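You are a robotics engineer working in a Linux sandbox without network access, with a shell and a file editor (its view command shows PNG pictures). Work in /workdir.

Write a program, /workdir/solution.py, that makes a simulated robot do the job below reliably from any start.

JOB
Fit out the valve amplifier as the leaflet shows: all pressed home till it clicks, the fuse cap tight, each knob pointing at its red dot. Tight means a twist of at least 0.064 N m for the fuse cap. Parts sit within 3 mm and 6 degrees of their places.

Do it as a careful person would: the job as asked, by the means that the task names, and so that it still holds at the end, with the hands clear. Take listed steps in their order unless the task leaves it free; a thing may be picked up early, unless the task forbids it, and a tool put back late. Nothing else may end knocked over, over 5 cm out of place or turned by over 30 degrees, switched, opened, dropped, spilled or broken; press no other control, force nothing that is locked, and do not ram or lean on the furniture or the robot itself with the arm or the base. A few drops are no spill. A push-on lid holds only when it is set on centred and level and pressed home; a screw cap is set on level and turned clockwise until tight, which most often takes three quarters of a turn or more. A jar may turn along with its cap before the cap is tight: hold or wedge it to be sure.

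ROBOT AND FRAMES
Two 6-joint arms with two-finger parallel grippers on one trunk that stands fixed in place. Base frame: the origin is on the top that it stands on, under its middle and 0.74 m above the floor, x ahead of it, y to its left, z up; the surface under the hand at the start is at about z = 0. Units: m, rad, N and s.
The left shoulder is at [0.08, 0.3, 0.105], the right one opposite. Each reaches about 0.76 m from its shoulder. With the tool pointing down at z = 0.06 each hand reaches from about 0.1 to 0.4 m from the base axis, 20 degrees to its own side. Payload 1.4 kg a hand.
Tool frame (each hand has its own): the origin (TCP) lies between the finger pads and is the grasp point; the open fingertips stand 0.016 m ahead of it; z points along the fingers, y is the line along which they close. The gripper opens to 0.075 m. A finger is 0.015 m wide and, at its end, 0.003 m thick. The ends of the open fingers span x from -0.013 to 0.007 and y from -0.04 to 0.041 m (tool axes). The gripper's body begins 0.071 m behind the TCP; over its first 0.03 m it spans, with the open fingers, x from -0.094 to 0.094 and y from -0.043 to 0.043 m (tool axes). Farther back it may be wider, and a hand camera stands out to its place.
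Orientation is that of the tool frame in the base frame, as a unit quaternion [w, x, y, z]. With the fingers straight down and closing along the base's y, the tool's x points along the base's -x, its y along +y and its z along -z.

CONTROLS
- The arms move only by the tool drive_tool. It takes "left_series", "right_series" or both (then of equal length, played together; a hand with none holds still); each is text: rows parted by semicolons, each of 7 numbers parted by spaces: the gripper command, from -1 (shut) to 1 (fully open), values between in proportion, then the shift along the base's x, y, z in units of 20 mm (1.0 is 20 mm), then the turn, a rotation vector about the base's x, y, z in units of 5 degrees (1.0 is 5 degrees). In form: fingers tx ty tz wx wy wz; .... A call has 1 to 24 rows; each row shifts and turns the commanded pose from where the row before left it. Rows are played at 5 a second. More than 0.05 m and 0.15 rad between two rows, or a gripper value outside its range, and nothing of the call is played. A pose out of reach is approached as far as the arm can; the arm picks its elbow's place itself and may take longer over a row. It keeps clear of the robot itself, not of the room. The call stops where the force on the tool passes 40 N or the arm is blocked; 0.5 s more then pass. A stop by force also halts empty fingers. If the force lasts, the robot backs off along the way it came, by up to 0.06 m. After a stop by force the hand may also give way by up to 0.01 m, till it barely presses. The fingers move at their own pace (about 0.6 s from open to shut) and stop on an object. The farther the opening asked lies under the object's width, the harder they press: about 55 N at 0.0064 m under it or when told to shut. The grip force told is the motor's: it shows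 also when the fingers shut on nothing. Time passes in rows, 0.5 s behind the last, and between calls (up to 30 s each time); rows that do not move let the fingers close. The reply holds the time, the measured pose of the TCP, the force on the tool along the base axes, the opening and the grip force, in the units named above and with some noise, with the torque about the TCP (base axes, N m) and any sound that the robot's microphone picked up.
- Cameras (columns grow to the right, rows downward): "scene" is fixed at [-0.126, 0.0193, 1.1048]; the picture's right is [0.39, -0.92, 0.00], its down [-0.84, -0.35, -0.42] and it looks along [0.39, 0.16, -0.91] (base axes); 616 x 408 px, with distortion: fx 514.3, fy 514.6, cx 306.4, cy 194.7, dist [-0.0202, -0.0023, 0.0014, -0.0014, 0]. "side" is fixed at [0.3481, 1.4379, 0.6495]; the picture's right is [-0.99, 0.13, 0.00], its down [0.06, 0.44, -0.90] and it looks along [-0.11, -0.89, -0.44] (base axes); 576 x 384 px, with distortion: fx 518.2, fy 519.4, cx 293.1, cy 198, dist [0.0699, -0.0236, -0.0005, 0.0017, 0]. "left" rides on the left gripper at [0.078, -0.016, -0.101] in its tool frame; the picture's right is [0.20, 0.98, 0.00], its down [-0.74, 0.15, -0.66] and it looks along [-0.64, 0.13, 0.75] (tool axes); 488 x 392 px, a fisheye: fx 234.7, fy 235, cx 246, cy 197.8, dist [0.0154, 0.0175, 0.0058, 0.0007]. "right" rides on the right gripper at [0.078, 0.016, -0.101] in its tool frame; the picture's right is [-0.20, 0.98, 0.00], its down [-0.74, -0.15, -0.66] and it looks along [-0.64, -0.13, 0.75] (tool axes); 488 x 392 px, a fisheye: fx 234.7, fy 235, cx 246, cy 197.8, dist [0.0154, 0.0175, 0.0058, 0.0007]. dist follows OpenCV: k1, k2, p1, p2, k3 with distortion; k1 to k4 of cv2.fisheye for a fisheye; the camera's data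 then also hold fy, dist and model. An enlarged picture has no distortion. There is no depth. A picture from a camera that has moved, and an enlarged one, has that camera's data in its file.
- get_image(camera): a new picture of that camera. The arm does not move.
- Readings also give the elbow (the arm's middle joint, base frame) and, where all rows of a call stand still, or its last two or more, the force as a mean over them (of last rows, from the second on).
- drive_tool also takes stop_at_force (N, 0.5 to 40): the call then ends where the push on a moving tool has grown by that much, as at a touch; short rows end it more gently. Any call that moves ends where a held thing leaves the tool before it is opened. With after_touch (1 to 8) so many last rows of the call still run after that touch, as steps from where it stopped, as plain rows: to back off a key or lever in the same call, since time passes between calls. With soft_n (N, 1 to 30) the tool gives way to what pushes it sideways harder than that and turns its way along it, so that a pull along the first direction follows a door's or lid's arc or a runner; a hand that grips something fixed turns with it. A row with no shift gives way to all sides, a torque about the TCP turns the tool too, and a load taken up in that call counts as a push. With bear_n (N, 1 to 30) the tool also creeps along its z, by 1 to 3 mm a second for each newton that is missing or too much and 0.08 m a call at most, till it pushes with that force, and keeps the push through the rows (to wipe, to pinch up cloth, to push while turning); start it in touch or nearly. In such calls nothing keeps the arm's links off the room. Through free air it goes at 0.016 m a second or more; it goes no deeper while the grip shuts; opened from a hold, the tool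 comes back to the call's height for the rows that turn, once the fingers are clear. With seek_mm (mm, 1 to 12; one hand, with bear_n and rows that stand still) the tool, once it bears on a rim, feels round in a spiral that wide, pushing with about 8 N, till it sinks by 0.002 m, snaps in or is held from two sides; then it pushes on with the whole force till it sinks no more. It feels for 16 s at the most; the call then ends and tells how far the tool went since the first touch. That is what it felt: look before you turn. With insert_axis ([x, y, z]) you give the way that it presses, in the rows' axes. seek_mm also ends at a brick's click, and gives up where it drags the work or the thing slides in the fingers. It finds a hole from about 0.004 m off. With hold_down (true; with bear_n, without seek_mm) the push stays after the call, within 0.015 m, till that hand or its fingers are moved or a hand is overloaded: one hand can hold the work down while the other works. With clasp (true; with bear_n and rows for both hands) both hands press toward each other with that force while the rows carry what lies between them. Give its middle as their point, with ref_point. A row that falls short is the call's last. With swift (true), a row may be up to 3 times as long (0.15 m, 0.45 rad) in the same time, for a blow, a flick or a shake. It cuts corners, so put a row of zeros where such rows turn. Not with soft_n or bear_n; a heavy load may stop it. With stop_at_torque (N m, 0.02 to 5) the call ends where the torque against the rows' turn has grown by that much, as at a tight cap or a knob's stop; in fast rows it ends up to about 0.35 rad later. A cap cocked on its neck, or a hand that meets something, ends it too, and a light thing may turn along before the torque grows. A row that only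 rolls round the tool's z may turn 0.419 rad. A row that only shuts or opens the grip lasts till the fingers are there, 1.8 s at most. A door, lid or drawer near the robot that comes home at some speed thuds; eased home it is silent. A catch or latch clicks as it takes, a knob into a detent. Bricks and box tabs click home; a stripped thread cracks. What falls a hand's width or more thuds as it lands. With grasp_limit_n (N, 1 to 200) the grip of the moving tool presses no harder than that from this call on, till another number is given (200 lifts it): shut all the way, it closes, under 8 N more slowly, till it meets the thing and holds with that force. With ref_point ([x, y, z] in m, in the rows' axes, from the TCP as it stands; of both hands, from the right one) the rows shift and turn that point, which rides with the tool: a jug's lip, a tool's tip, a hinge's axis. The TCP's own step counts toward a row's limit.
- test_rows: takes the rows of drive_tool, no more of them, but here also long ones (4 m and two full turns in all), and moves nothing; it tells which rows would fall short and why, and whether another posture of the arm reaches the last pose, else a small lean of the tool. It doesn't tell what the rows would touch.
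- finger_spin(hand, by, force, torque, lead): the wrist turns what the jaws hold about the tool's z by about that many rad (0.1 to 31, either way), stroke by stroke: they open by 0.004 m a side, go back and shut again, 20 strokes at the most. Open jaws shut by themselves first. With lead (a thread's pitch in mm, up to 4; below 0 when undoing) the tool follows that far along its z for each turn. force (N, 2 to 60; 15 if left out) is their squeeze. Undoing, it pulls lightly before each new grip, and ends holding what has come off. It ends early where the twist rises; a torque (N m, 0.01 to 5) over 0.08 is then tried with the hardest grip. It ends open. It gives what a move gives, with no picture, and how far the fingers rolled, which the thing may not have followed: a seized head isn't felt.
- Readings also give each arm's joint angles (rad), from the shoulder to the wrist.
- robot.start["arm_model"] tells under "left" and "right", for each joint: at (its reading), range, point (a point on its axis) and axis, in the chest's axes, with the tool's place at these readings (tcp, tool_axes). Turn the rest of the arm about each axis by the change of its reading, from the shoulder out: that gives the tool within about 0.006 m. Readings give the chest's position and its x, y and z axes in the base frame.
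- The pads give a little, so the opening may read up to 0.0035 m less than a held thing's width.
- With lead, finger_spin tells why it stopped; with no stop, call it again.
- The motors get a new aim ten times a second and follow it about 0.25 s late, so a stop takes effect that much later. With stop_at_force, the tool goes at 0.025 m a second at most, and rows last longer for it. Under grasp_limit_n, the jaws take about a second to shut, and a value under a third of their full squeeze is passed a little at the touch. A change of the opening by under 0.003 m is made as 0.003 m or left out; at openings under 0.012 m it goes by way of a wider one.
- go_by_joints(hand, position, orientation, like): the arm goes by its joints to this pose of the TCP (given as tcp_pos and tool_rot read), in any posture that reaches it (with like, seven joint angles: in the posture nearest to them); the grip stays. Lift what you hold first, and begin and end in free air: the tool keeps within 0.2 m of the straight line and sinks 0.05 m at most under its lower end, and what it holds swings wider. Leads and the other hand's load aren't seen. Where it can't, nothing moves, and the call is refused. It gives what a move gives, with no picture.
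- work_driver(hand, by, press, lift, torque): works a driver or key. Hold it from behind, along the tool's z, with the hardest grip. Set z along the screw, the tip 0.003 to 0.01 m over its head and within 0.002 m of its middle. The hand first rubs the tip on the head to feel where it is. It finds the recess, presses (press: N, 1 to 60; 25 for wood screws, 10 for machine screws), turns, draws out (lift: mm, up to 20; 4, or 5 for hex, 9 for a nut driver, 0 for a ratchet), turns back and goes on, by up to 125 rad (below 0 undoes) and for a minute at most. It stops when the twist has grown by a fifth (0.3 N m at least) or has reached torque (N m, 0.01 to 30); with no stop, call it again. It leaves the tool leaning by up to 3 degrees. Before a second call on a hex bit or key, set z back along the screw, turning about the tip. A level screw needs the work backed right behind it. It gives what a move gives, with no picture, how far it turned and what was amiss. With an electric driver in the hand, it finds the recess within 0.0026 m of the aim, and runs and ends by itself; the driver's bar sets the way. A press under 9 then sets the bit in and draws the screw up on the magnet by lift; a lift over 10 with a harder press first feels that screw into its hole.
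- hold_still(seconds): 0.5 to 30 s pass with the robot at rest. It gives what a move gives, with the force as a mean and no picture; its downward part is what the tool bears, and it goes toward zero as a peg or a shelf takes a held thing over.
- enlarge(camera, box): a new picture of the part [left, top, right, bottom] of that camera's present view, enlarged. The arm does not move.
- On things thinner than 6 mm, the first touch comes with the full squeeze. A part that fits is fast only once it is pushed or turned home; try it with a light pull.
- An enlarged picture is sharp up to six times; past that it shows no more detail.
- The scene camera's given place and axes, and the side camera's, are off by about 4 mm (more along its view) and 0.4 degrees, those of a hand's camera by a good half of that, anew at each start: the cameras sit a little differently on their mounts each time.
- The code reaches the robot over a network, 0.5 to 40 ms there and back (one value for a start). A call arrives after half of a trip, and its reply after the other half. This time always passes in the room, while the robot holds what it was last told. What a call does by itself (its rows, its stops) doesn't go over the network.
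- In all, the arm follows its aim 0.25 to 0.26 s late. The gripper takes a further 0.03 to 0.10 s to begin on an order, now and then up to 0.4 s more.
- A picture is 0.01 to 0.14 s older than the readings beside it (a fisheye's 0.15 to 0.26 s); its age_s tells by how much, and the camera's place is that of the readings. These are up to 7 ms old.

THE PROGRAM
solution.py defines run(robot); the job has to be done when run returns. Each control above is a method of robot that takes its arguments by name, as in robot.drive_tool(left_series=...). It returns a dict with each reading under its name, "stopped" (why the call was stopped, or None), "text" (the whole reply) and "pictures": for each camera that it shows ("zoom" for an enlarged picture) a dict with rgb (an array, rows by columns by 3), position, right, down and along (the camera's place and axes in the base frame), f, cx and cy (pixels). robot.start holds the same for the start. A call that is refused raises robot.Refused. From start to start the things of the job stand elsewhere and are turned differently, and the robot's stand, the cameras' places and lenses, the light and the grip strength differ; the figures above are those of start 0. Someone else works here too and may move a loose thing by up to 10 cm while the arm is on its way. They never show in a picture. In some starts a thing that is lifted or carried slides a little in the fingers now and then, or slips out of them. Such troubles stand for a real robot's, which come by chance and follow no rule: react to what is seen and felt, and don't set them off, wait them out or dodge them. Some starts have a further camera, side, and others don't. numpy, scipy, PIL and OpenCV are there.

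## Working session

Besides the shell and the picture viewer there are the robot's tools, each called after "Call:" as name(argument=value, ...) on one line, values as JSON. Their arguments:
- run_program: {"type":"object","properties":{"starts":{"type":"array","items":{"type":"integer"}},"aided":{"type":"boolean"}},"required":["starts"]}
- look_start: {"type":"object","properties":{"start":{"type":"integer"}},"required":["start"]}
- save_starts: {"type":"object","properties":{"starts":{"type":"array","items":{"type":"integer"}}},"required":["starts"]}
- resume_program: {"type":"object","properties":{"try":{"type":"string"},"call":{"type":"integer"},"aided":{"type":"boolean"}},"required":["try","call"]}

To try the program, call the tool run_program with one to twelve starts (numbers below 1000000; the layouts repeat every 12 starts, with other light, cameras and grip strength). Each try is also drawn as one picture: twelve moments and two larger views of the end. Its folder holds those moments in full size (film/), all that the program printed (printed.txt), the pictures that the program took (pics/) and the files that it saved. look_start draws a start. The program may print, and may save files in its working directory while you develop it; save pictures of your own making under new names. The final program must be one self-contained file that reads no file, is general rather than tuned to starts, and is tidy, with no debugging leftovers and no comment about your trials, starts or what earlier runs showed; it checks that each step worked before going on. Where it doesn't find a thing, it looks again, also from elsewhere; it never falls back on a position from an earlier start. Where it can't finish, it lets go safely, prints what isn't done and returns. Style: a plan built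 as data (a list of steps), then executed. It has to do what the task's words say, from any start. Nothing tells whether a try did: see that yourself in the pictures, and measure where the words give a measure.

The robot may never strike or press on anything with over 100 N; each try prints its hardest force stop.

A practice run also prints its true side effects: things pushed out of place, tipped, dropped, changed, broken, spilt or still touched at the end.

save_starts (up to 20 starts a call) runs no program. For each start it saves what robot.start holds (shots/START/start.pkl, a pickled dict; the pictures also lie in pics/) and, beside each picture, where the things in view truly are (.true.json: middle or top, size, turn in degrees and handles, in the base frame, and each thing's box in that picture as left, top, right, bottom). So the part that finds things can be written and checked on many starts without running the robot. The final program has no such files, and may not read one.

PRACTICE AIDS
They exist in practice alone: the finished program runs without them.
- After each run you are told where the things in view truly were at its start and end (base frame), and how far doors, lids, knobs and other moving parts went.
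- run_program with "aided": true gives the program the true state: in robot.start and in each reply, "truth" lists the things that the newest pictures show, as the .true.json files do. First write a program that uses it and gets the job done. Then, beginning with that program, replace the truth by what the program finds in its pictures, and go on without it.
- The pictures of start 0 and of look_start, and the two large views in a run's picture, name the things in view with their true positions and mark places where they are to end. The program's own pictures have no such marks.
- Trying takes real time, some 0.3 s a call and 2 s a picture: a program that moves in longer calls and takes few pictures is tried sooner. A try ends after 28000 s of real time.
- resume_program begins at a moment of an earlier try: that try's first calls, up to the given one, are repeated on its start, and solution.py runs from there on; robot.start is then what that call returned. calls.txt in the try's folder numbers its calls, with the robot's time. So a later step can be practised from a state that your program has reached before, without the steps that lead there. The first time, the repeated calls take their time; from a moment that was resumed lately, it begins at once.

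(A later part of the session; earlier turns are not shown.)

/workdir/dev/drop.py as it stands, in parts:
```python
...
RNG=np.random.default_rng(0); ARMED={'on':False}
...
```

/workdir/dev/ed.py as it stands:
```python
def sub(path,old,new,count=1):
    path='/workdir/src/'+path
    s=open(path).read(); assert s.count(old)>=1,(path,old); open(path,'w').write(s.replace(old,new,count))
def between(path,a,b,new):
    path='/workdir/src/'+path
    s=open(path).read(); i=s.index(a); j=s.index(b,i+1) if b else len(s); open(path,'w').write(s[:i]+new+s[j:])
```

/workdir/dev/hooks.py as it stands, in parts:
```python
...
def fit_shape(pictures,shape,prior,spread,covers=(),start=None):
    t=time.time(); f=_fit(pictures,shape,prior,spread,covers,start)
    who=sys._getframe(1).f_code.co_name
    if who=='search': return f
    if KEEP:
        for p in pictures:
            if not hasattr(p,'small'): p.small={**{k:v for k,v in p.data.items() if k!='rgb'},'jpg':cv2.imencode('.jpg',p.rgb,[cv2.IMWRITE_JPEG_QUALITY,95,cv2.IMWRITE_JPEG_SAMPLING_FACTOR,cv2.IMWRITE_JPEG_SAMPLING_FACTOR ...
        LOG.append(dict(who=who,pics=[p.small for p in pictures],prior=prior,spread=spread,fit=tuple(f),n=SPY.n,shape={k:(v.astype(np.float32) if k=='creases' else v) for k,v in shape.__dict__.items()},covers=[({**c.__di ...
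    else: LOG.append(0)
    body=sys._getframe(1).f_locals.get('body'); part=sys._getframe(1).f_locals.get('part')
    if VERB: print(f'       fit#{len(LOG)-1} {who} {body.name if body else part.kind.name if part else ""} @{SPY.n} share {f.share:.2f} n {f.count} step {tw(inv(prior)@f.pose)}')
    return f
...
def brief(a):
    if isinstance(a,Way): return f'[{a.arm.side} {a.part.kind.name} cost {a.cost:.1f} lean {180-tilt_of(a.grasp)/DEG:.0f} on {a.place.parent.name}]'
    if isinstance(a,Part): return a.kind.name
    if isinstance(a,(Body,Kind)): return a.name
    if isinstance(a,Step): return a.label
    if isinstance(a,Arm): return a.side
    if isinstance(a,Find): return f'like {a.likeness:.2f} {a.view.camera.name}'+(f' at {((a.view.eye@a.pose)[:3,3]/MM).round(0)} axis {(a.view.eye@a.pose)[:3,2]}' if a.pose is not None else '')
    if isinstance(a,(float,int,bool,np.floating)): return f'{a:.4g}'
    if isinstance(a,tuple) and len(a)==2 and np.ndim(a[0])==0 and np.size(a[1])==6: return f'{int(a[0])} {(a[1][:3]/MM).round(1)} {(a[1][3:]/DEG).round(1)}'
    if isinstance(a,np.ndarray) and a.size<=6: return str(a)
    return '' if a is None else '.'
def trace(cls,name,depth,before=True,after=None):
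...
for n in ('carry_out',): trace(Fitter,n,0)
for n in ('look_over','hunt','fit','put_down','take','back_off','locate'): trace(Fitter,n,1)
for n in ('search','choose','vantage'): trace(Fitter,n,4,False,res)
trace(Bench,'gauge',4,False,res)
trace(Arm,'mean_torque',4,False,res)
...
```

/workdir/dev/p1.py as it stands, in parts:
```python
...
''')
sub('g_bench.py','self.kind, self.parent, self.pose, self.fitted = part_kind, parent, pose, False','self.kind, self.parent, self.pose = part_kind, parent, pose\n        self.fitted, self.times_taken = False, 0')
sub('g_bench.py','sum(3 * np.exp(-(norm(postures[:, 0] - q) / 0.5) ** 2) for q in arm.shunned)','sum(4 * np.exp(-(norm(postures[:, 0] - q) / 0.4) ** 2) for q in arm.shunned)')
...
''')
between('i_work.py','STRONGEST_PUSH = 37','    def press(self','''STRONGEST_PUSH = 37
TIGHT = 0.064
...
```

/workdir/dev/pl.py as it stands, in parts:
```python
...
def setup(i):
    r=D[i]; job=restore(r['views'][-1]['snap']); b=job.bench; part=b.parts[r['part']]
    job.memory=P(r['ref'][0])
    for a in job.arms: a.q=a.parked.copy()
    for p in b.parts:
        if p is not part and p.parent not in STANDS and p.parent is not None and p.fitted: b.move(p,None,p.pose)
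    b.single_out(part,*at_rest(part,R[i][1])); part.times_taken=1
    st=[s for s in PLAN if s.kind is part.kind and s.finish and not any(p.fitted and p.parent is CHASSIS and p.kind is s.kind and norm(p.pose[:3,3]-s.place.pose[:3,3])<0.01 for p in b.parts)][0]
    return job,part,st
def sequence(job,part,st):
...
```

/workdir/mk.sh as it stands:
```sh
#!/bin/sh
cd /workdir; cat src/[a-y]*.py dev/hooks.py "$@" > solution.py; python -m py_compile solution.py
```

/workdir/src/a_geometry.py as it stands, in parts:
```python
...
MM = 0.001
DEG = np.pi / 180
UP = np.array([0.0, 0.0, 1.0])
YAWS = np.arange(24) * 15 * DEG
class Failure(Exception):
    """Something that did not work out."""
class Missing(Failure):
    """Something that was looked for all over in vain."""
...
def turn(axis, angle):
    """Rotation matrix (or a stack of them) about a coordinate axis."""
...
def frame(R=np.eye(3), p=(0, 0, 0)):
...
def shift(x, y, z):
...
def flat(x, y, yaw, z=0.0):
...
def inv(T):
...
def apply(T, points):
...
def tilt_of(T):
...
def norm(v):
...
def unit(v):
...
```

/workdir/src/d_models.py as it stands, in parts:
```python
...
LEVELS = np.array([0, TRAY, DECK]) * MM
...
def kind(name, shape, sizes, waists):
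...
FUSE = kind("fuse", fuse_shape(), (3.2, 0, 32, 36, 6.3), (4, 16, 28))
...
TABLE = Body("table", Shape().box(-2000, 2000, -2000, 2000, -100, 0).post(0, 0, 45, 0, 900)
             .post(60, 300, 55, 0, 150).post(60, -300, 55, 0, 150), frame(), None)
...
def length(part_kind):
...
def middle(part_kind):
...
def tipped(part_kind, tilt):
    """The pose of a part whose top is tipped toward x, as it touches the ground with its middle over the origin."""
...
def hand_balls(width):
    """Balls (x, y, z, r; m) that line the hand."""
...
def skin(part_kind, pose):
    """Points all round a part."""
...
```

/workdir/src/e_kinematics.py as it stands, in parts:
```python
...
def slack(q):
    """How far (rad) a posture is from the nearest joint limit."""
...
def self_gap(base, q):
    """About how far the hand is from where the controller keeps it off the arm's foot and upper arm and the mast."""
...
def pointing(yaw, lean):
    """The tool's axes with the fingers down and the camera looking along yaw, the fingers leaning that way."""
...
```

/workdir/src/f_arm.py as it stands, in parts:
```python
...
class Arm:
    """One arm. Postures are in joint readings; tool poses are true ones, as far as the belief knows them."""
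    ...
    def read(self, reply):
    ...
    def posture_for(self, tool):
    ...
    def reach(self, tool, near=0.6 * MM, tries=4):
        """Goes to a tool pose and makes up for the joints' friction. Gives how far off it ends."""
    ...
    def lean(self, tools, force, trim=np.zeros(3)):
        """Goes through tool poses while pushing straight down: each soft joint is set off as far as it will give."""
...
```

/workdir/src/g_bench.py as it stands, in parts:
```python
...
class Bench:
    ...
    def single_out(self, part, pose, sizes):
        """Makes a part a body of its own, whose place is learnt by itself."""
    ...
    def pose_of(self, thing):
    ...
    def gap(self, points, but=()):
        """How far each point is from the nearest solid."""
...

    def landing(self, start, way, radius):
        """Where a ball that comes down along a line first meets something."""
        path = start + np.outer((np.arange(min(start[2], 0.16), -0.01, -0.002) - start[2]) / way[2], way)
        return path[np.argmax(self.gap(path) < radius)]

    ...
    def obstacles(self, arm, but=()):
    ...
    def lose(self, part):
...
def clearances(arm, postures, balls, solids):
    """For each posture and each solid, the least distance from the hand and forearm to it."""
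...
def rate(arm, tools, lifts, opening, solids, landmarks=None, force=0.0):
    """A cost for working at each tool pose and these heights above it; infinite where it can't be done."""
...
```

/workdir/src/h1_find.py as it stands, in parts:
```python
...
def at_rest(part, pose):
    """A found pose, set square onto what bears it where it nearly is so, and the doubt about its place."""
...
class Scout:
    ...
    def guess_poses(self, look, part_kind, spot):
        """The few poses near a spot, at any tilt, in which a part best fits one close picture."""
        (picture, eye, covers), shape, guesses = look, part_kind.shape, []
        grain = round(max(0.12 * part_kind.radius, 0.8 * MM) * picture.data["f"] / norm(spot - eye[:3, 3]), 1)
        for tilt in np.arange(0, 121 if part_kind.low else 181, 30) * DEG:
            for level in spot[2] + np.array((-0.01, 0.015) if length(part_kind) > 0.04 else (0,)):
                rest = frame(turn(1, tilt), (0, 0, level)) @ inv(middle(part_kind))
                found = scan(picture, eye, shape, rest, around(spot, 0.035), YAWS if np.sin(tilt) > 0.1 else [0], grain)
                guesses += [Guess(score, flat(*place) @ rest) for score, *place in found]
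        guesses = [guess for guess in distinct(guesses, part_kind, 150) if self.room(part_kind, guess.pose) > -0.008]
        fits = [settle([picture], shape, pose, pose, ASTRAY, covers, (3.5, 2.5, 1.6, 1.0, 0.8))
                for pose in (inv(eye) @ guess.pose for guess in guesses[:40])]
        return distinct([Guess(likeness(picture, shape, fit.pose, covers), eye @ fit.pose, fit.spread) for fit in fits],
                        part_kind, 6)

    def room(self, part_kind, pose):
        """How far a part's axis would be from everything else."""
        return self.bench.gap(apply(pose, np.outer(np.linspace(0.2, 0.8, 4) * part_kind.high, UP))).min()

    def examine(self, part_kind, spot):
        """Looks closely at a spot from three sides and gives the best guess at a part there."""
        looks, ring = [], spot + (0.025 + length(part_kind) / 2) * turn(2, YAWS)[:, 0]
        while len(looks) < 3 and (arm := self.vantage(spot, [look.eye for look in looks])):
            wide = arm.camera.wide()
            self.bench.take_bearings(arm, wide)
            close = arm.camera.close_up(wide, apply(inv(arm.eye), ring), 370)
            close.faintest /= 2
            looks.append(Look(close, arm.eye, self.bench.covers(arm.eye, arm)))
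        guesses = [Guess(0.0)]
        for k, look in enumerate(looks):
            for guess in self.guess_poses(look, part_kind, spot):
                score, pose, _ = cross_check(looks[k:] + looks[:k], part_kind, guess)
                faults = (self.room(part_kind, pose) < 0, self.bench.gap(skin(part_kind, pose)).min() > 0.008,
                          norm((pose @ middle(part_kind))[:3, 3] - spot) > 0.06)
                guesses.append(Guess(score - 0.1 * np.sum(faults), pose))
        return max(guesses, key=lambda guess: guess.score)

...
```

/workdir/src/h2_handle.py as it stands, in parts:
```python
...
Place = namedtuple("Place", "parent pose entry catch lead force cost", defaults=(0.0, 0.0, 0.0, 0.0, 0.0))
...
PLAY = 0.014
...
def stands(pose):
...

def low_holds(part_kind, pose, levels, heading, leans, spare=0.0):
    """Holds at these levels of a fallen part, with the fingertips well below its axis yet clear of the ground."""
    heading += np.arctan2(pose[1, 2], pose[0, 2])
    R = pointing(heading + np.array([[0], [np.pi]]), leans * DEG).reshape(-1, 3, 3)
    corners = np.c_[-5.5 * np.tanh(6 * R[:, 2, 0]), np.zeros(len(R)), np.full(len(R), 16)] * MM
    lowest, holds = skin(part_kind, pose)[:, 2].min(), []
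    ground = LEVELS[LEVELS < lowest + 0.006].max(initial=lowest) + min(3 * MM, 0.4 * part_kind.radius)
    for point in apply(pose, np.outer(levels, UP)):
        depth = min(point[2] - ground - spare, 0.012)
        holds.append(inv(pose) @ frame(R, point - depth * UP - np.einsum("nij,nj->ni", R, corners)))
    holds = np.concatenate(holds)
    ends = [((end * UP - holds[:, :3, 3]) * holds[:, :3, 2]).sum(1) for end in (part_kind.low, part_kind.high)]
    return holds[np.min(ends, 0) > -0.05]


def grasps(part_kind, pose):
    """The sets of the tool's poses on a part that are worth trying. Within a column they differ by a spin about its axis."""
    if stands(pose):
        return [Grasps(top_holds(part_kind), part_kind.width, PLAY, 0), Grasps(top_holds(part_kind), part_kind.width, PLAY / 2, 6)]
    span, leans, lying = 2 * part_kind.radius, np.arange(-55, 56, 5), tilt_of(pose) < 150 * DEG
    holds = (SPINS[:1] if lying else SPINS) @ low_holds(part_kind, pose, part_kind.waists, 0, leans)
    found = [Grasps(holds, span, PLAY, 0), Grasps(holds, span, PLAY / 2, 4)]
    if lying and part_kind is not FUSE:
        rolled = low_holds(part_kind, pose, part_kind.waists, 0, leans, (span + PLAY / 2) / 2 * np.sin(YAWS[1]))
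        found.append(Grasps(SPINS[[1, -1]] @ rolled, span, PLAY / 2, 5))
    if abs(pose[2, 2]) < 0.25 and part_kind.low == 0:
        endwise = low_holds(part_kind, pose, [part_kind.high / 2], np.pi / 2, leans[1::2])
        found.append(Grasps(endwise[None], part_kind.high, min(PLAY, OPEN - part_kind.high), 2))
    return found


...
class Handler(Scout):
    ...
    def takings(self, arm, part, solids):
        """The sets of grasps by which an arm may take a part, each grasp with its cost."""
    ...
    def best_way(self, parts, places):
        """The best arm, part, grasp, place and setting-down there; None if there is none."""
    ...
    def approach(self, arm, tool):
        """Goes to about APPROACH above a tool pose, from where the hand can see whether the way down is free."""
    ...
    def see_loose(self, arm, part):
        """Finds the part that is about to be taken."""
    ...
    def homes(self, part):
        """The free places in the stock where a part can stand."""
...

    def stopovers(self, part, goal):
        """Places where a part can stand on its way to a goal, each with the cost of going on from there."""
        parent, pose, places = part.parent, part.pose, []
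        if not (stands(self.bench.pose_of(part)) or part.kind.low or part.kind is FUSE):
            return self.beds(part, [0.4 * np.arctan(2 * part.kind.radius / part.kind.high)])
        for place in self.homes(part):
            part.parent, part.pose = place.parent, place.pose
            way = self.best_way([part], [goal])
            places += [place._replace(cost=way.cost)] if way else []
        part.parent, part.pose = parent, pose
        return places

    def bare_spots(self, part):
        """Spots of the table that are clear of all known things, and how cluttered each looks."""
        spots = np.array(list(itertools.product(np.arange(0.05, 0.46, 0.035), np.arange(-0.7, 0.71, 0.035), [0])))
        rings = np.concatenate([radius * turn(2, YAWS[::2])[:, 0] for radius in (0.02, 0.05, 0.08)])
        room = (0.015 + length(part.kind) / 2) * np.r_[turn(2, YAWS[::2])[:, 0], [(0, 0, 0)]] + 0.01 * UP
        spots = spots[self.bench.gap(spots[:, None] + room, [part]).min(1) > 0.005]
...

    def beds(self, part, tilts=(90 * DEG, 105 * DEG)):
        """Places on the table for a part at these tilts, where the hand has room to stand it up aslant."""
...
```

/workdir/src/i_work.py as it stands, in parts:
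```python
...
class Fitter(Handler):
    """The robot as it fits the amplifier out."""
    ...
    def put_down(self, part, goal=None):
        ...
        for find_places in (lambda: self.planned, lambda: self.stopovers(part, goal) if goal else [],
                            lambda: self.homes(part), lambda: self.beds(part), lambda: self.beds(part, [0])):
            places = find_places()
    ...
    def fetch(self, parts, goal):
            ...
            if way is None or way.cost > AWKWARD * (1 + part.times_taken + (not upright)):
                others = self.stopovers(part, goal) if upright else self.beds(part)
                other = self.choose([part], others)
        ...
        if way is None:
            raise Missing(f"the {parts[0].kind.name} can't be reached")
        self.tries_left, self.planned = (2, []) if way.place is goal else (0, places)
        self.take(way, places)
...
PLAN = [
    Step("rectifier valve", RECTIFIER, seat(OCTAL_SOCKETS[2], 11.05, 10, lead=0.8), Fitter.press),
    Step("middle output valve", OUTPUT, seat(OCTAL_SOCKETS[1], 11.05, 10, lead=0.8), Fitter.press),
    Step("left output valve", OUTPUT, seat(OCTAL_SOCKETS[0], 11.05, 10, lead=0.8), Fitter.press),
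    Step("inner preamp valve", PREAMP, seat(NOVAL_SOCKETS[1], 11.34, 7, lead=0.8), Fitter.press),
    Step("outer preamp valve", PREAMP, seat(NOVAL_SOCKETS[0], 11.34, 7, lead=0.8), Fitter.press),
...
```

```bash
cd /workdir/dev; sed -i "s|    job.memory=P(r\['ref'\]\[0\])|    job.memory=P(r['ref'][0]); job.belief.index.pop(f'{part.kind.name} {b.parts.index(part)}',None)|" pl.py
(timeout 560 python pl.py "range(0,70,2)" > /tmp/pla.txt 2>&1 &  timeout 560 python pl.py "range(1,70,2)" > /tmp/plb.txt 2>&1; wait); grep -q Traceback /tmp/pla.txt && tail -20 /tmp/pla.txt; cat /tmp/pla.txt /tmp/plb.txt | grep '^[0-9]' | sort -n
```

```text
0 rectifier t95 [319. 255.  76.] l3.7 L35/60 ->valve t0 | l0.6 L10/10 ->GOAL 2s
1 valve shi t90 [315.  96.  14.] l20.9 L10/10 end ->table t90 [ 66. 518.] | l5.9 L40/41 ->table t9 [ 46. 522.] | l3.3 L30/30 ->GOAL 7s
2 valve shi t90 [337. 408. 128.] l14.5 L21/66 tight ->table t9 [435. 590.] | l3.3 L30/30 ->GOAL 6s
3 fuse cap t0 [323. -78.  33.] l2.6 L20/20 ->GOAL 0s
4 pilot len t119 [258.  94.  10.] NONE 3s
5 knob t90 [276.  89.  12.] l21.3 L10/10 end ->table t90 [129. 105.] | l8.4 L35/34 ->table t21 [ 53. 105.] | l4.9 L10/10 ->GOAL 7s
6 knob t90 [274.  32.  32.] l14.6 L0/0 ->table t90 [129. 105.] | l8.2 L35/34 ->table t21 [ 53. 105.] | l4.9 L0/0 ->GOAL 11s
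7 rectifier t0 [297. 249. 103.] l1.1 L20/20 ->GOAL 0s
8 output va t91 [328. 226.  73.] l21.5 L15/1 tight ->table t90 [293. 490.] | l5.8 L35/55 ->valve t0 | l1.0 L20/20 ->GOAL 4s
9 output va t88 [263. 280.  33.] NONE 2s
10 valve shi t90 [131. -95.  14.] r11.3 L25/56 ->table t9 [116. -73.] | l2.1 L20/20 ->GOAL 5s
11 fuse t0 [ 262. -203.   36.] r3.2 L0/0 ->GOAL 0s
12 pilot len t180 [ 273. -122.    8.] NONE 10s
13 knob t0 [300.  88.  66.] r3.7 L20/20 ->GOAL 0s
14 rectifier t88 [245. 200.  17.] l15.1 L5/3 ->table t90 [466. 298.] | l5.6 L35/55 ->valve t0 | l0.7 L10/10 ->GOAL 4s
15 output va t91 [116. 435.  17.] l9.6 L20/71 ->valve t0 | l0.5 L10/10 ->GOAL 2s
16 preamp va t91 [247.  74.  66.] l14.0 L10/9 ->table t90 [422. 280.] | l8.7 L40/50 ->valve t0 | l1.5 L0/0 ->GOAL 4s
17 preamp va t90 [338. 266.  10.] l9.2 L25/65 ->valve t0 | l1.6 L0/0 ->GOAL 1s
18 valve shi t90 [211.  72.  71.] l10.6 L45/36 ->table t9 [435. 285.] | l1.0 L10/10 ->GOAL 4s
19 fuse t0 [ 302. -160.   36.] l3.5 L20/20 ->GOAL 0s
20 fuse cap t90 [402.  32.  67.] l8.0 L40/34 ->table t16 [435. 283.] | l2.3 L10/10 ->GOAL 3s
21 pilot len t0 [ 420. -163.    8.] r7.7 L10/10 ->GOAL 0s
22 knob t0 [ 272. -120.   29.] l4.5 L0/0 ->GOAL 0s
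23 knob t0 [296.  17.  66.] r3.8 L10/10 ->GOAL 0s
24 preamp va t92 [491. 165.  10.] NONE 2s
25 preamp va t89 [323. 163.  66.] l16.8 L10/9 ->table t90 [411. 331.] | l9.2 L45/45 ->valve t0 | l2.1 L20/20 ->GOAL 4s
26 valve shi t0 [ 307. -304.   52.] r1.3 L20/20 ->GOAL 0s
27 valve shi t63 [ 310. -163.   27.] r3.3 L15/39 ->table t9 [ 397. -284.] | r1.3 L20/20 ->GOAL 3s
28 pilot len t163 [323. 103.  67.] l15.0 L28/37 ->table t105 [435. 323.] | l8.1 L35/37 ->table t18 [432. 315.] | l7.3 L0/0 ->GOAL 12s
29 knob t180 [262.  59.  66.] l20.1 L25/50 ->table t105 [253. 529.] | l6.8 L35/34 ->table t21 [292. 488.] | l4.1 L0/0 ->GOAL 14s
30 output va t92 [ 61. 636.  15.] l5.7 L25/67 ->valve t0 | l1.6 L30/30 ->GOAL 2s
31 preamp va t91 [252. 402.  66.] l20.0 L30/29 ->table t90 [306. 684.] | l12.8 L15/15 ->table t90 [306. 684.] | l12.8 L15/15 ->table t90 [306. 684.] | l12.8 L15/15 ->table t90 [306. 684.] | l12.8 L15/15 ->table t90 [306. 684.] 9s
32 preamp va t90 [212. 536.  29.] l11.0 L30/60 ->valve t0 | l1.8 L10/10 ->GOAL 1s
33 valve shi t90 [237. 244.  71.] l13.3 L45/36 ->table t9 [333. 661.] | l1.4 L10/10 ->GOAL 3s
34 valve shi t90 [423. 298.  14.] NONE 2s
35 fuse t0 [266. -16.  36.] l3.4 L0/0 ->GOAL 0s
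36 fuse cap t0 [264. -72.  33.] l2.9 L0/0 ->GOAL 0s
37 pilot len t0 [268.  26.  28.] l7.2 L0/0 ->GOAL 0s
38 knob t90 [200.  78.  12.] NONE 2s
39 knob t90 [335.  33.  32.] l10.0 L20/49 ->table t21 [117. 107.] | l4.3 L0/0 ->GOAL 4s
40 rectifier t87 [131. 132.  17.] NONE 2s
41 output va t92 [161. 449.  15.] l10.0 L35/57 ->valve t0 | l0.7 L10/10 ->GOAL 2s
42 preamp va t89 [419.  73.   9.] l14.8 L33/59 tight ->valve t0 | l1.8 L10/10 ->GOAL 1s
43 preamp va t90 [321. 257.  11.] NONE 2s
44 valve shi t90 [ 385. -186.   14.] NONE 3s
45 valve shi t90 [341. -88.  14.] r15.5 L5/5 ->table t90 [ 206. -392.] | r5.7 L30/51 ->table t9 [ 186. -423.] | r1.4 L20/20 ->GOAL 11s
46 fuse t90 [354. -38.   3.] r17.2 L15/15 ->table t90 [ 204. -412.] | r22.1 L45/45 ->parts t0 | r4.9 L30/30 ->GOAL 4s
47 fuse cap t90 [336. -65.  10.] r16.7 L0/0 ->table t90 [ 201. -414.] | r6.5 L40/34 ->table t16 [ 190. -388.] | r5.0 L30/30 ->GOAL 9s
48 pilot len t90 [585. 222.   9.] l11.5 L35/37 ->table t18 [435. 312.] | l7.0 L0/0 ->GOAL 2s
49 knob t0 [434.  36.   9.] r14.5 L10/10 ->parts t0 | r3.6 L10/10 ->GOAL 5s
50 knob t0 [302.  70.  66.] l4.1 L10/10 ->GOAL 0s
51 output va t92 [234. 252.  16.] l7.9 L30/62 ->valve t0 | l1.7 L20/20 ->GOAL 2s
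52 output va t92 [431. 215.  15.] l13.7 L20/22 ->table t90 [435. 247.] | l5.7 L30/60 ->valve t0 | l1.6 L20/20 ->GOAL 4s
53 preamp va t89 [267. 222.   9.] l7.8 L35/54 ->valve t0 | l1.9 L10/10 ->GOAL 1s
54 preamp va t89 [545. 223.  13.] l17.6 L21/14 tight ->table t90 [435. 372.] | l6.5 L30/60 ->valve t0 | l1.9 L10/10 ->GOAL 4s
55 valve shi t90 [381. -83.  14.] r17.6 L25/25 ->table t90 [ 158. -420.] | r4.4 L20/61 ->table t9 [ 155. -520.] | r1.8 L20/20 ->GOAL 5s
56 valve shi t90 [ 322. -102.   14.] r5.8 L30/51 ->table t9 [ 159. -452.] | r1.8 L20/20 ->GOAL 3s
57 fuse t90 [ 336. -248.   23.] r17.4 L45/45 ->parts t0 | r3.6 L0/0 ->GOAL 1s
58 fuse cap t90 [313. -49.  67.] r6.0 L40/34 ->table t16 [ 190. -388.] | r2.1 L0/0 ->GOAL 4s
61 preamp va t90 [177.  61.  30.] l15.8 L50/40 ->valve t0 | r1.8 L10/10 ->GOAL 2s
62 preamp va t0 [222. -54.  29.] r5.8 L0/0 ->GOAL 0s
63 valve shi t90 [ 420. -603.   14.] r5.5 L30/51 ->table t9 [ 185. -700.] | r1.3 L10/10 ->GOAL 1s
64 valve shi t90 [ 374. -656.   14.] r7.9 L30/51 ->table t9 [ 151. -697.] | r1.3 L10/10 ->GOAL 2s
66 fuse cap t180 [ 241. -552.   33.] r15.0 L40/35 ->table t105 [  73. -665.] | r6.4 L25/49 ->table t16 [  85. -662.] | r3.0 L30/30 ->GOAL 9s
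67 pilot len t161 [ 206. -369.   11.] r15.0 L19/39 ->table t105 [  77. -665.] | r8.2 L35/37 ->table t18 [  82. -665.] | r7.3 L0/0 ->GOAL 11s
68 knob t0 [ 293. -346.   66.] r4.2 L20/20 ->GOAL 0s
69 knob t90 [ 333. -575.   32.] r7.7 L35/34 ->table t21 [ 187. -700.] | r4.2 L0/0 ->GOAL 2s
```

```bash
cd /workdir/dev; python - <<'E'
from ed import *
F='h2_handle.py'
between(F,'    def stopovers','    def bare_spots','''    def onward(self, part, places, next_places):
        """Those of the places from which a part can go on to one of the next places, each with the cost of that."""
        parent, pose, found = part.parent, part.pose, []
        for place in places:
            part.parent, part.pose = place.parent, place.pose
            way = self.best_way([part], next_places)
            found += [place._replace(cost=way.cost)] if way else []
        part.parent, part.pose = parent, pose
        return sorted(found, key=lambda place: place.cost)

    def stopovers(self, part, goal):
        """Places where a part can stand on its way to a goal. A fallen one with a flat foot rights itself from a tilt."""
        if stands(self.bench.pose_of(part)) or part.kind.low or part.kind is FUSE:
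            return self.onward(part, self.homes(part), [goal])
        return self.beds(part, 0.4 * np.arctan(2 * part.kind.radius / part.kind.high))

''')
between(F,'    def beds',None,'''    def beds(self, part, tilt):
        """Places on the table for a part at this tilt, where the hand has room to stand it up aslant."""
        start, headings = self.bench.pose_of(part)[:3, 3], YAWS[::2]
        arm = min(self.arms, key=lambda arm: norm(start - arm.base) * (part.parent is not arm))
        spots, clutter = self.bare_spots(part)
        tools = frame(pointing(headings[:, None] + (0, np.pi), np.array([35, -35]) * DEG), spots[:, None, None] + 0.025 * UP)
        costs = rate(arm, tools.reshape(-1, 4, 4), (0, 0.05), part.kind.width + PLAY, self.bench.obstacles(arm, [part]))
        costs = costs.reshape(tools.shape[:3]).min(2).T + 5 * norm(spots - start) + 15 * clutter
        places = [Place(TABLE, flat(*spots[k, :2], heading + np.pi * (tilt > 1)) @ tipped(part.kind, tilt), cost=cost[k] / 2)
                  for heading, cost in zip(headings, costs) for k in np.argsort(cost)[:3] if cost[k] < np.inf]
        return sorted(places, key=lambda place: place.cost)


''')
sub(F,'''            found += [place._replace(cost=way.cost)] if way else []
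        part.parent, part.pose = parent, pose
        return sorted''','''            found += [place._replace(cost=place.cost + way.cost)] if way else []
        part.parent, part.pose = parent, pose
        return sorted''')
sub(F,'''    def bare_spots''','''    def lay_bys(self, part, next_places):
        """Places where a fallen part would lie handier for going on to one of the next places."""
        tilt = (105 if tilt_of(self.bench.pose_of(part)) > 135 * DEG else 90) * DEG
        return self.onward(part, self.beds(part, tilt), next_places)

    def bare_spots''')
F='i_work.py'
sub(F,'lambda: self.beds(part), lambda: self.beds(part, [0])):','lambda: self.beds(part, 90 * DEG), lambda: self.beds(part, 0)):')
sub(F,'if upright else self.beds(part)','if upright else self.lay_bys(part, places)')
E
cat > pl2.py <<'E'
from pl import *
for i in map(int,sys.argv[1:]):
    job,part,st=setup(i); b=job.bench; p=b.pose_of(part)
    print(i,part.kind.name,((p@middle(part.kind))[:3,3]/MM).round(0),'axis',p[:3,2].round(2),'gap',round(b.gap(skin(part.kind,p)[skin(part.kind,p)[:,2]>0.003]+0,[part,TABLE]).min()/MM))
    for a in job.arms:
        S=b.obstacles(a,[part])
        for g in job.takings(a,part,S):
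            tools=(p@g.holds).reshape(-1,4,4); q=a.posture_for(tools); ok=slack(q)>0.03
            if ok.any():
                sg=self_gap(a.base,q[ok]); gp=clearances(a,q[ok],hand_balls(g.span+g.play),S).min(1)
                print('  ',a.side,round(g.play/MM),'n',len(tools),'reach',ok.sum(),'self ok',(sg>0).sum(),'best gap',round(gp[sg>0].max(initial=-1)/MM,1),'feasible',np.isfinite(g.cost).sum())
    print('  ',sequence(job,part,st))
E
timeout 550 python pl2.py 4 9 12 24 31 34 38 40 43 44
```

```text
4 pilot lens [258.  94.  10.] axis [-0.51 -0.71 -0.49] gap 1
   left 14 n 92 reach 84 self ok 84 best gap -6.5 feasible 0
   left 7 n 92 reach 84 self ok 84 best gap -4.1 feasible 0
   left 7 n 184 reach 158 self ok 158 best gap -2.3 feasible 0
   right 14 n 92 reach 24 self ok 24 best gap -8.5 feasible 0
   right 7 n 92 reach 24 self ok 24 best gap -7.5 feasible 0
   right 7 n 184 reach 47 self ok 47 best gap -2.9 feasible 0
   NONE
9 output valve [263. 280.  33.] axis [-0.99  0.14  0.04] gap 0
   left 14 n 184 reach 76 self ok 49 best gap -11.8 feasible 0
   left 7 n 184 reach 76 self ok 49 best gap -9.1 feasible 0
   left 7 n 368 reach 148 self ok 95 best gap -6.3 feasible 0
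   NONE
12 pilot lens [ 273. -122.    8.] axis [ 0.  0. -1.] gap 1
   left 14 n 2208 reach 856 self ok 856 best gap -5.5 feasible 0
   left 7 n 2208 reach 856 self ok 856 best gap -4.7 feasible 0
   right 14 n 2208 reach 1348 self ok 1344 best gap -1.6 feasible 0
   right 7 n 2208 reach 1348 self ok 1344 best gap -1.6 feasible 0
   NONE
24 preamp valve [491. 165.  10.] axis [ 0.95  0.3  -0.03] gap -1
   left 14 n 138 reach 37 self ok 37 best gap -13.2 feasible 0
   left 7 n 138 reach 37 self ok 37 best gap -12.2 feasible 0
   left 7 n 276 reach 70 self ok 70 best gap 0.4 feasible 0
   right 14 n 138 reach 8 self ok 8 best gap -29.1 feasible 0
   right 7 n 138 reach 8 self ok 8 best gap -29.1 feasible 0
   right 7 n 276 reach 18 self ok 18 best gap -23.9 feasible 0
   NONE
31 preamp valve [252. 402.  66.] axis [-0.97 -0.26 -0.02] gap 0
   left 14 n 138 reach 52 self ok 41 best gap 4.2 feasible 4
   left 7 n 138 reach 52 self ok 41 best gap 5.2 feasible 8
   left 7 n 276 reach 101 self ok 81 best gap 5.1 feasible 18
   l20.9 L30/29 ->table t90 [282. 700.] | l7.6 L35/55 ->valve t0 | l1.8 L10/10 ->GOAL
34 valve shield [423. 298.  14.] axis [0.01 1.   0.  ] gap 4
   left 14 n 138 reach 129 self ok 129 best gap -5.3 feasible 0
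   left 7 n 138 reach 129 self ok 129 best gap -2.2 feasible 0
   left 7 n 276 reach 235 self ok 235 best gap -1.6 feasible 0
   left 11 n 22 reach 7 self ok 7 best gap 0.3 feasible 0
   right 7 n 276 reach 3 self ok 3 best gap -10.0 feasible 0
   NONE
38 knob [200.  78.  12.] axis [ 0.86 -0.5   0.  ] gap 1
   left 14 n 92 reach 38 self ok 38 best gap -6.2 feasible 0
   left 7 n 92 reach 38 self ok 38 best gap -3.1 feasible 0
   left 7 n 184 reach 73 self ok 73 best gap -1.8 feasible 0
   left 14 n 22 reach 17 self ok 17 best gap -1.3 feasible 0
   right 14 n 92 reach 81 self ok 81 best gap -5.7 feasible 0
   right 7 n 92 reach 81 self ok 81 best gap -2.7 feasible 0
   right 7 n 184 reach 130 self ok 130 best gap -1.2 feasible 0
   right 14 n 22 reach 7 self ok 7 best gap 0.5 feasible 0
   NONE
40 rectifier valve [131. 132.  17.] axis [0.02 1.   0.05] gap 0
   left 14 n 180 reach 96 self ok 58 best gap -6.5 feasible 0
   left 7 n 180 reach 96 self ok 58 best gap -5.6 feasible 0
   left 7 n 364 reach 191 self ok 115 best gap 0.7 feasible 0
   right 14 n 180 reach 47 self ok 47 best gap -6.9 feasible 0
   right 7 n 180 reach 47 self ok 47 best gap -3.4 feasible 0
   right 7 n 364 reach 92 self ok 92 best gap -13.2 feasible 0
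   NONE
43 preamp valve [321. 257.  11.] axis [ 1.   -0.05 -0.01] gap 1
   left 14 n 138 reach 54 self ok 49 best gap -9.9 feasible 0
   left 7 n 138 reach 54 self ok 49 best gap -7.1 feasible 0
   left 7 n 276 reach 105 self ok 101 best gap 0.3 feasible 0
   right 7 n 276 reach 20 self ok 20 best gap -23.0 feasible 0
   NONE
44 valve shield [ 385. -186.   14.] axis [-0.06  1.    0.  ] gap 0
   left 14 n 138 reach 16 self ok 16 best gap -8.0 feasible 0
   left 7 n 138 reach 16 self ok 16 best gap -6.5 feasible 0
   left 7 n 276 reach 32 self ok 32 best gap -3.4 feasible 0
   left 11 n 22 reach 4 self ok 4 best gap -13.1 feasible 0
   right 14 n 138 reach 114 self ok 114 best gap -4.1 feasible 0
   right 7 n 138 reach 114 self ok 114 best gap -4.4 feasible 0
   right 7 n 276 reach 212 self ok 212 best gap -2.6 feasible 0
   right 11 n 22 reach 7 self ok 7 best gap -3.5 feasible 0
   NONE
```

```bash
cd /workdir/dev; python - <<'E'
from ed import *
F='h1_find.py'
between(F,'    def room(','    def examine','')
sub(F,'self.room(part_kind, guess.pose)','self.bench.room(part_kind, guess.pose)')
sub(F,'self.room(part_kind, pose)','self.bench.room(part_kind, pose)')
sub('g_bench.py','    def landing(','''    def room(self, part_kind, pose, but=()):
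        """How far a part's axis would be from everything else."""
        return self.gap(apply(pose, np.outer(np.linspace(0.2, 0.8, 4) * part_kind.high, UP)), but).min()

    def landing(''')
F='h2_handle.py'
between(F,'    def lay_bys','    def bare_spots','')
between(F,'def low_holds','def grasps','''def tips_at(point, R):
    """Tool poses with these axes whose fingertips' lower corners are level with a point and astride it."""
    corners = np.c_[-5.5 * np.tanh(6 * R[:, 2, 0]), np.zeros(len(R)), np.full(len(R), 16)] * MM
    return frame(R, point - np.einsum("nij,nj->ni", R, corners))


def low_holds(part_kind, pose, levels, heading, leans, spare=0.0):
    """Holds at these levels of a fallen part, with the fingertips well below its axis yet clear of the ground."""
    R = pointing(heading + np.arctan2(pose[1, 2], pose[0, 2]) + np.array([[0], [np.pi]]), leans * DEG).reshape(-1, 3, 3)
    lowest = skin(part_kind, pose)[:, 2].min()
    ground = LEVELS[LEVELS < lowest + 0.006].max(initial=lowest) + min(3 * MM, 0.4 * part_kind.radius) + spare
    holds = inv(pose) @ np.concatenate([tips_at(np.r_[point[:2], max(point[2] - 0.012, ground)], R)
                                        for point in apply(pose, np.outer(levels, UP))])
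    ends = [((end * UP - holds[:, :3, 3]) * holds[:, :3, 2]).sum(1) for end in (part_kind.low, part_kind.high)]
    return holds[np.min(ends, 0) > -0.05]


''')
sub(F,'''    def beds(self, part, tilt):
        """Places on the table for a part at this tilt, where the hand has room to stand it up aslant."""
        start, headings = self.bench.pose_of(part)[:3, 3], YAWS[::2]
''','''    def beds(self, part, tilt=None):
        """Places on the table for a part at this tilt, or else lying, where the hand has room to come at it aslant."""
        start, headings = self.bench.pose_of(part)[:3, 3], YAWS[::2]
        if tilt is None:
            tilt = (105 if tilt_of(self.bench.pose_of(part)) > 135 * DEG else 90) * DEG
''')
s=open('/workdir/src/'+F).read().rstrip('\n')+'''

    def rake(self, part):
        """Draws a part that the fingers can't get round toward free room, by pressing their shut tips on it."""
        def tool(height, drawn=0.0):
            return shift(*drawn * stroke[:2], height) @ bench.pose_of(part) @ hold

        bench, pose, radius = self.bench, self.bench.pose_of(part), part.kind.radius
        moved = [shift(*2 * radius * way) @ pose for way in turn(2, YAWS)[:, 0]]
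        goals = [Place(TABLE, there) for there in moved if bench.room(part.kind, there, [part]) > 0.7 * radius]
        goals = self.onward(part, goals, self.beds(part))
        if not goals:
            raise Missing(f"the {part.kind.name} can't be reached")
        stroke, axis, tilt = goals[0].pose[:3, 3] - pose[:3, 3], pose[:3, 2], tilt_of(pose)
        crest = 1 / max(np.sin(tilt) / radius, abs(np.cos(tilt)) * 2 / length(part.kind))
        start = (pose @ middle(part.kind))[:3, 3] + crest * UP - 0.2 * (stroke - (stroke @ axis) * axis)
        tools = tips_at(start, pointing(YAWS[:, None], np.arange(-40, 41, 10) * DEG).reshape(-1, 3, 3))
        costs = np.array([sum(rate(arm, end @ tools, (0, 0.03), 0, bench.obstacles(arm, [part]))
                              for end in (frame(), shift(*stroke))) for arm in self.arms])
        if not np.isfinite(costs).any():
            raise Missing(f"the {part.kind.name} can't be reached")
        side, best = np.unravel_index(np.argmin(costs), costs.shape)
        arm, hold = self.arms[side], inv(pose) @ tools[best]
        arm.opening = 0
        self.approach(arm, tool(0.01))
        for height in (0.02, 0.004):
            self.see_loose(arm, part)
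            arm.reach(tool(height))
        arm.lean([tool(-0.002)], 3)
        arm.lean([tool(-0.002, drawn) for drawn in np.linspace(0, 1.1, 16)], 3)
        bench.lose(part)
        part.times_found = 0


'''
open('/workdir/src/'+F,'w').write(s)
F='i_work.py'
sub(F,'lambda: self.beds(part, 90 * DEG)','lambda: self.beds(part)')
sub(F,'else self.lay_bys(part, places)','else self.onward(part, self.beds(part), places)')
sub(F,'''            raise Missing(f"the {parts[0].kind.name} can't be reached")
''','''            self.rake(parts[0])
            raise Failure(f"the {parts[0].kind.name} had to be drawn clear")
''')
E
cat > pl3.py <<'E'
from pl import *
class Stop(Exception): pass
def appr(self,arm,tool): 
    f=sys._getframe(1).f_locals; raise Stop(arm,tool,f['stroke'],f['costs'].min())
Fitter.approach=appr
for i in map(int,sys.argv[1:]):
    job,part,st=setup(i); b=job.bench; t=time.time()
    for _ in range(3):
        try: print(i,sequence(job,part,st),round(time.time()-t)); break
        except Stop as e:
            arm,tool,stroke,c=e.args; p=b.pose_of(part)
            print(i,'rake',arm.side,f'lean {180-tilt_of(tool)/DEG:.0f} cost {c:.1f} stroke',(stroke/MM).round(0),'axis',p[:3,2].round(2))
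            b.lose(part); b.single_out(part,*at_rest(part,shift(*stroke/2)@p))
E
(timeout 560 python pl3.py 4 9 12 24 34  > /tmp/pla.txt 2>&1 &  timeout 560 python pl3.py 38 40 43 44 > /tmp/plb.txt 2>&1; wait); cat /tmp/pla.txt /tmp/plb.txt
```

```text
4 rake left lean 0 cost 2.4 stroke [  0. -17.   0.] axis [-0.51 -0.71 -0.49]
4 l22.7 L20/9 ->table t90 [ 78. 109.] | l7.9 L35/37 ->table t18 [ 86. 107.] | l7.3 L0/0 ->GOAL 184
9 rake left lean 10 cost 1.8 stroke [-8. 30.  0.] axis [-0.99  0.14  0.04]
9 l18.4 L15/2 tight ->table t90 [323. 474.] | l5.4 L30/60 ->valve t0 | l1.0 L20/20 ->GOAL 85
12 NONE 135
24 rake left lean 40 cost 2.3 stroke [-10.  18.   0.] axis [ 0.95  0.3  -0.03]
24 l19.6 L15/2 tight ->table t90 [435. 293.] | l7.7 L35/55 ->valve t0 | l2.2 L20/20 ->GOAL 53
34 rake left lean 20 cost 0.3 stroke [-14.  24.   0.] axis [0.01 1.   0.  ]
34 l9.0 L20/61 ->table t9 [116. 108.] | l1.3 L10/10 ->GOAL 97
38 rake left lean 0 cost 0.3 stroke [-23.   0.   0.] axis [ 0.86 -0.5   0.  ]
38 rake right lean 10 cost 0.2 stroke [-23.   0.   0.] axis [ 0.86 -0.5   0.  ]
38 r13.4 L35/34 ->table t21 [ 53. 138.] | l9.0 L30/30 ->GOAL 190
40 rake left lean 10 cost 0.4 stroke [-32. -19.   0.] axis [0.02 1.   0.05]
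40 l18.1 L15/3 tight ->table t90 [435. 351.] | l3.8 L30/60 ->valve t0 | l0.7 L20/20 ->GOAL 81
43 rake left lean 10 cost 2.1 stroke [18. 10.  0.] axis [ 1.   -0.05 -0.01]
43 l22.5 L16/5 tight ->table t90 [400. 293.] | l6.9 L35/55 ->valve t0 | l1.7 L10/10 ->GOAL 53
44 rake right lean 10 cost 0.7 stroke [ 0. 28.  0.] axis [-0.06  1.    0.  ]
44 r8.5 L20/61 ->table t9 [ 221. -423.] | r1.4 L20/20 ->GOAL 72
```

```bash
cd /workdir/dev; python - <<'E'
from ed import *
F='h2_handle.py'
sub(F,'''        moved = [shift(*2 * radius * way) @ pose for way in turn(2, YAWS)[:, 0]]
        goals = [Place(TABLE, there) for there in moved if bench.room(part.kind, there, [part]) > 0.7 * radius]
        goals = self.onward(part, goals, self.beds(part))
        if not goals:
            raise Missing(f"the {part.kind.name} can't be reached")
        stroke, axis, tilt = goals[0].pose[:3, 3] - pose[:3, 3], pose[:3, 2], tilt_of(pose)
''','''        axis, tilt = pose[:3, 2], tilt_of(pose)
        goals = [Place(TABLE, shift(*(0.01 + 2 * radius) * way) @ pose, cost=3 * abs(way @ axis)) for way in turn(2, YAWS)[:, 0]]
        goals = [goal for goal in goals if bench.room(part.kind, goal.pose, [part]) > 0.7 * radius]
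        goals = self.onward(part, goals, self.beds(part))
        if not goals:
            raise Missing(f"the {part.kind.name} can't be reached")
        stroke = 2 * radius * unit(goals[0].pose[:3, 3] - pose[:3, 3])
''')
s=open('hooks.py').read()
s=s.replace("if who=='search': return f","if who in ('search','cross_check'): return f")
s=s.replace("    if isinstance(a,Find):","    if isinstance(a,Guess): return f'score {a.score:.2f}'+(f' at {(a.pose[:3,3]/MM).round(0)} axis {a.pose[:3,2]}' if a.pose is not None else '')\n    if isinstance(a,Find):")
s=s.replace("""lean {180-tilt_of(a.grasp)/DEG:.0f} on {a.place.parent.name}]'""","""lean {180-tilt_of(a.grasp)/DEG:.0f} play {(a.play or 0)/MM:.0f}{" endwise" if abs(a.grasp[2,1])>0.7 else ""} on {a.place.parent.name}'+(f' {(a.place.pose[:2,3]/MM).round(0)} t{tilt_of(a.place.pose)/DEG:.0f}' if a.place.parent is TABLE else '')+']'""")
s=s.replace("('look_over','hunt','fit','put_down','take','back_off','locate')","('look_over','fit','put_down','take','back_off','locate','rake')")
s=s.replace("('search','choose','vantage')","('search','choose','vantage','examine')")
s=s.replace("trace(Bench,'gauge'","""def true_near(job,part):
    p=job.bench.pose_of(part); c=(p@middle(part.kind))[:3,3]; key=part.kind.name.split()[0 if part.kind.low else -1]
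    T=[t for t in SPY.last_truth if key in t['name'] and 'size' in t]
    out=f'{(c/MM).round(1)} tilt {tilt_of(p)/DEG:.0f}'
    if T:
        t=min(T,key=lambda t:norm(t['centre']-c)); out+=f" TRUE off {((t['centre']-c)/MM).round(1)} tilt {t['tilt']}"
    return out
trace(Fitter,'hunt',1,True,lambda s,r,part: true_near(s,part))
trace(Fitter,'see_loose',3,False,lambda s,r,arm,part: true_near(s,part)+f' tips {(apply(arm.tool,(0,0,0.016))/MM).round(1)}')
trace(Bench,'gauge'""")
open('hooks.py','w').write(s)
E
cat > x11.py <<'E'
# drops once per chosen step, early or in mid carry
SHARE=0.6
_take=Fitter.take; _co=Fitter.carry_out; WANT={'on':False}
def carry_out(self,step):
    global RNG
    if step is PLAN[0]: RNG=np.random.default_rng(int(self.robot.start['pictures']['scene']['rgb'].sum()))
    WANT['on']=step.finish is not None and RNG.random()<(1 if step.kind.low<0 else SHARE); ARMED['on']=False
    return _co(self,step)
Fitter.carry_out=carry_out
_rise=Arm.rise
def rise(self,height,pace=0.012):
    if WANT['on'] and self.opening==0 and pace>0.01:
        WANT['on']=False
        if RNG.random()<0.35: ARMED.update(on=True,min=1)
        else:
            _rise(self,height,pace); ARMED.update(on=True,min=6); return
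    return _rise(self,height,pace)
Arm.rise=rise
E
cat v.py; cd ..; ./mk.sh dev/drop.py dev/x11.py; cd dev; timeout 500 python f6.py 0 3 9
```

```text
"""compact view of a printed.txt:  v.py dir [from_call to_call]"""
import sys,re,os
d=sys.argv[1]; L=open(os.path.join(d,'printed.txt')).read().split('\n')
if len(sys.argv)>2:
    a,b=int(sys.argv[2]),int(sys.argv[3]); n=0
    for l in L:
        m=re.search(r'[@!](\d+)',l)
        if m: n=int(m.group(1))
        if a<=n<=b and not l.startswith('....'): print(re.sub(r'\s+',' ',re.sub(r'\(\[(left|right).*?\]\)','',l))[:170])
    sys.exit()
out=[]; cur=''; mins={}
def flush():
    global cur,mins
    if cur: print(cur,' '.join(f'{k}{v:.2f}' for k,v in mins.items()))
    cur=''; mins={}
f=0; st=0
for l in L:
    s=l.strip()
    if not s or s.startswith('....') or s.startswith('[ '): continue
    m=re.match(r'fit#\d+ (\w+) (.*?) ?@\d+ share ([\d.]+) n (\d+)',s)
    if m:
        gs=m[3]
        if m[1] in('sight','watch'):
            k={'chassis':'C','valve block':'B','parts board':'P'}.get(m[2],'w' if m[1]=='watch' else 's'); mins[k]=min(mins.get(k,1),float(m[3]))
        continue
    if s.startswith('carry_out'): flush(); cur=re.sub(r'carry_out\((.*?)\) (@\d+).*',r'\1\2:',s); continue
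    if s.startswith('take('): m=re.match(r'take\(\[(\w)\w+ .* cost ([\d.]+) lean (\d+) on (\w+)',s); cur+=f' take({m[1]} c{m[2]} l{m[3]}{"" if m[4]=="chassis" else " "+m[4]})'; continue
    if s.startswith('push'):
        f=s.split()[1]
        if 'stir' in s: cur+='~'
        continue
    if 'heard: snap' in s and 'stopped' not in s: cur+=f' snap>{f}'; continue
    if s.startswith('inspect'): cur+=' '+re.sub(r'\s+',' ',s.split('->')[1]); continue
    if s.startswith('gauge'):
        last=gs+s.split('-> ')[1][1:]
        if ' fit' in cur: cur+=' g'+re.sub(r'\s+',' ',last)
        else: cur+=' '+last.split()[0]
        continue
    if s.startswith('mean_torque'): cur+=' %.0f'%(1000*float(s.split('-> ')[1])); continue
    if s.startswith(('watch','choose','vantage','regrip')) and not s.endswith('->'): continue
    if s.startswith('search'): cur+=' ('+' '.join(s.split()[3:5])+')'; continue
    m=re.match(r'(fit|put_down|look_over|hunt|locate|lose|back_off)\((.*?)[,)]',s)
    if m: cur+=' '+m[1]+('' if m[1] in('fit','put_down','back_off') else ':'+m[2].split()[-1]); continue
    flush(); print('   >>',s[:200]); cur='   ...'
flush()
0 prea l2.7 L30|prea l2.1 L10|valv l3.0 L30|valv l2.5 L30|fuse l4.4 L0|fuse l2.9 L30|screw l4.5 L10|pilo l6.8 L0|knob l4.0 L0|knob l4.0 L0|knob l5.2 L30 7
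3 prea l2.2 L10|VIA l6.5 L20|prea l2.5 L20|valv r2.8 L20|valv r2.3 L20|fuse r6.0 L30|fuse r4.5 L30|screw l1.3 L0|pilo l7.5 L30|knob r4.0 L10|knob r6.6 L10 g20|VIA r12.7 L30 g17|knob r4.8 L30 16
9 prea r2.3 L30|prea r2.2 L10|valv r3.3 L20|valv r2.0 L10|fuse r4.4 L10|fuse r2.6 L0|screw r5.4 L10|pilo r6.7 L0|knob r4.0 L0|knob r4.2 L0|knob r4.5 L20 6
```

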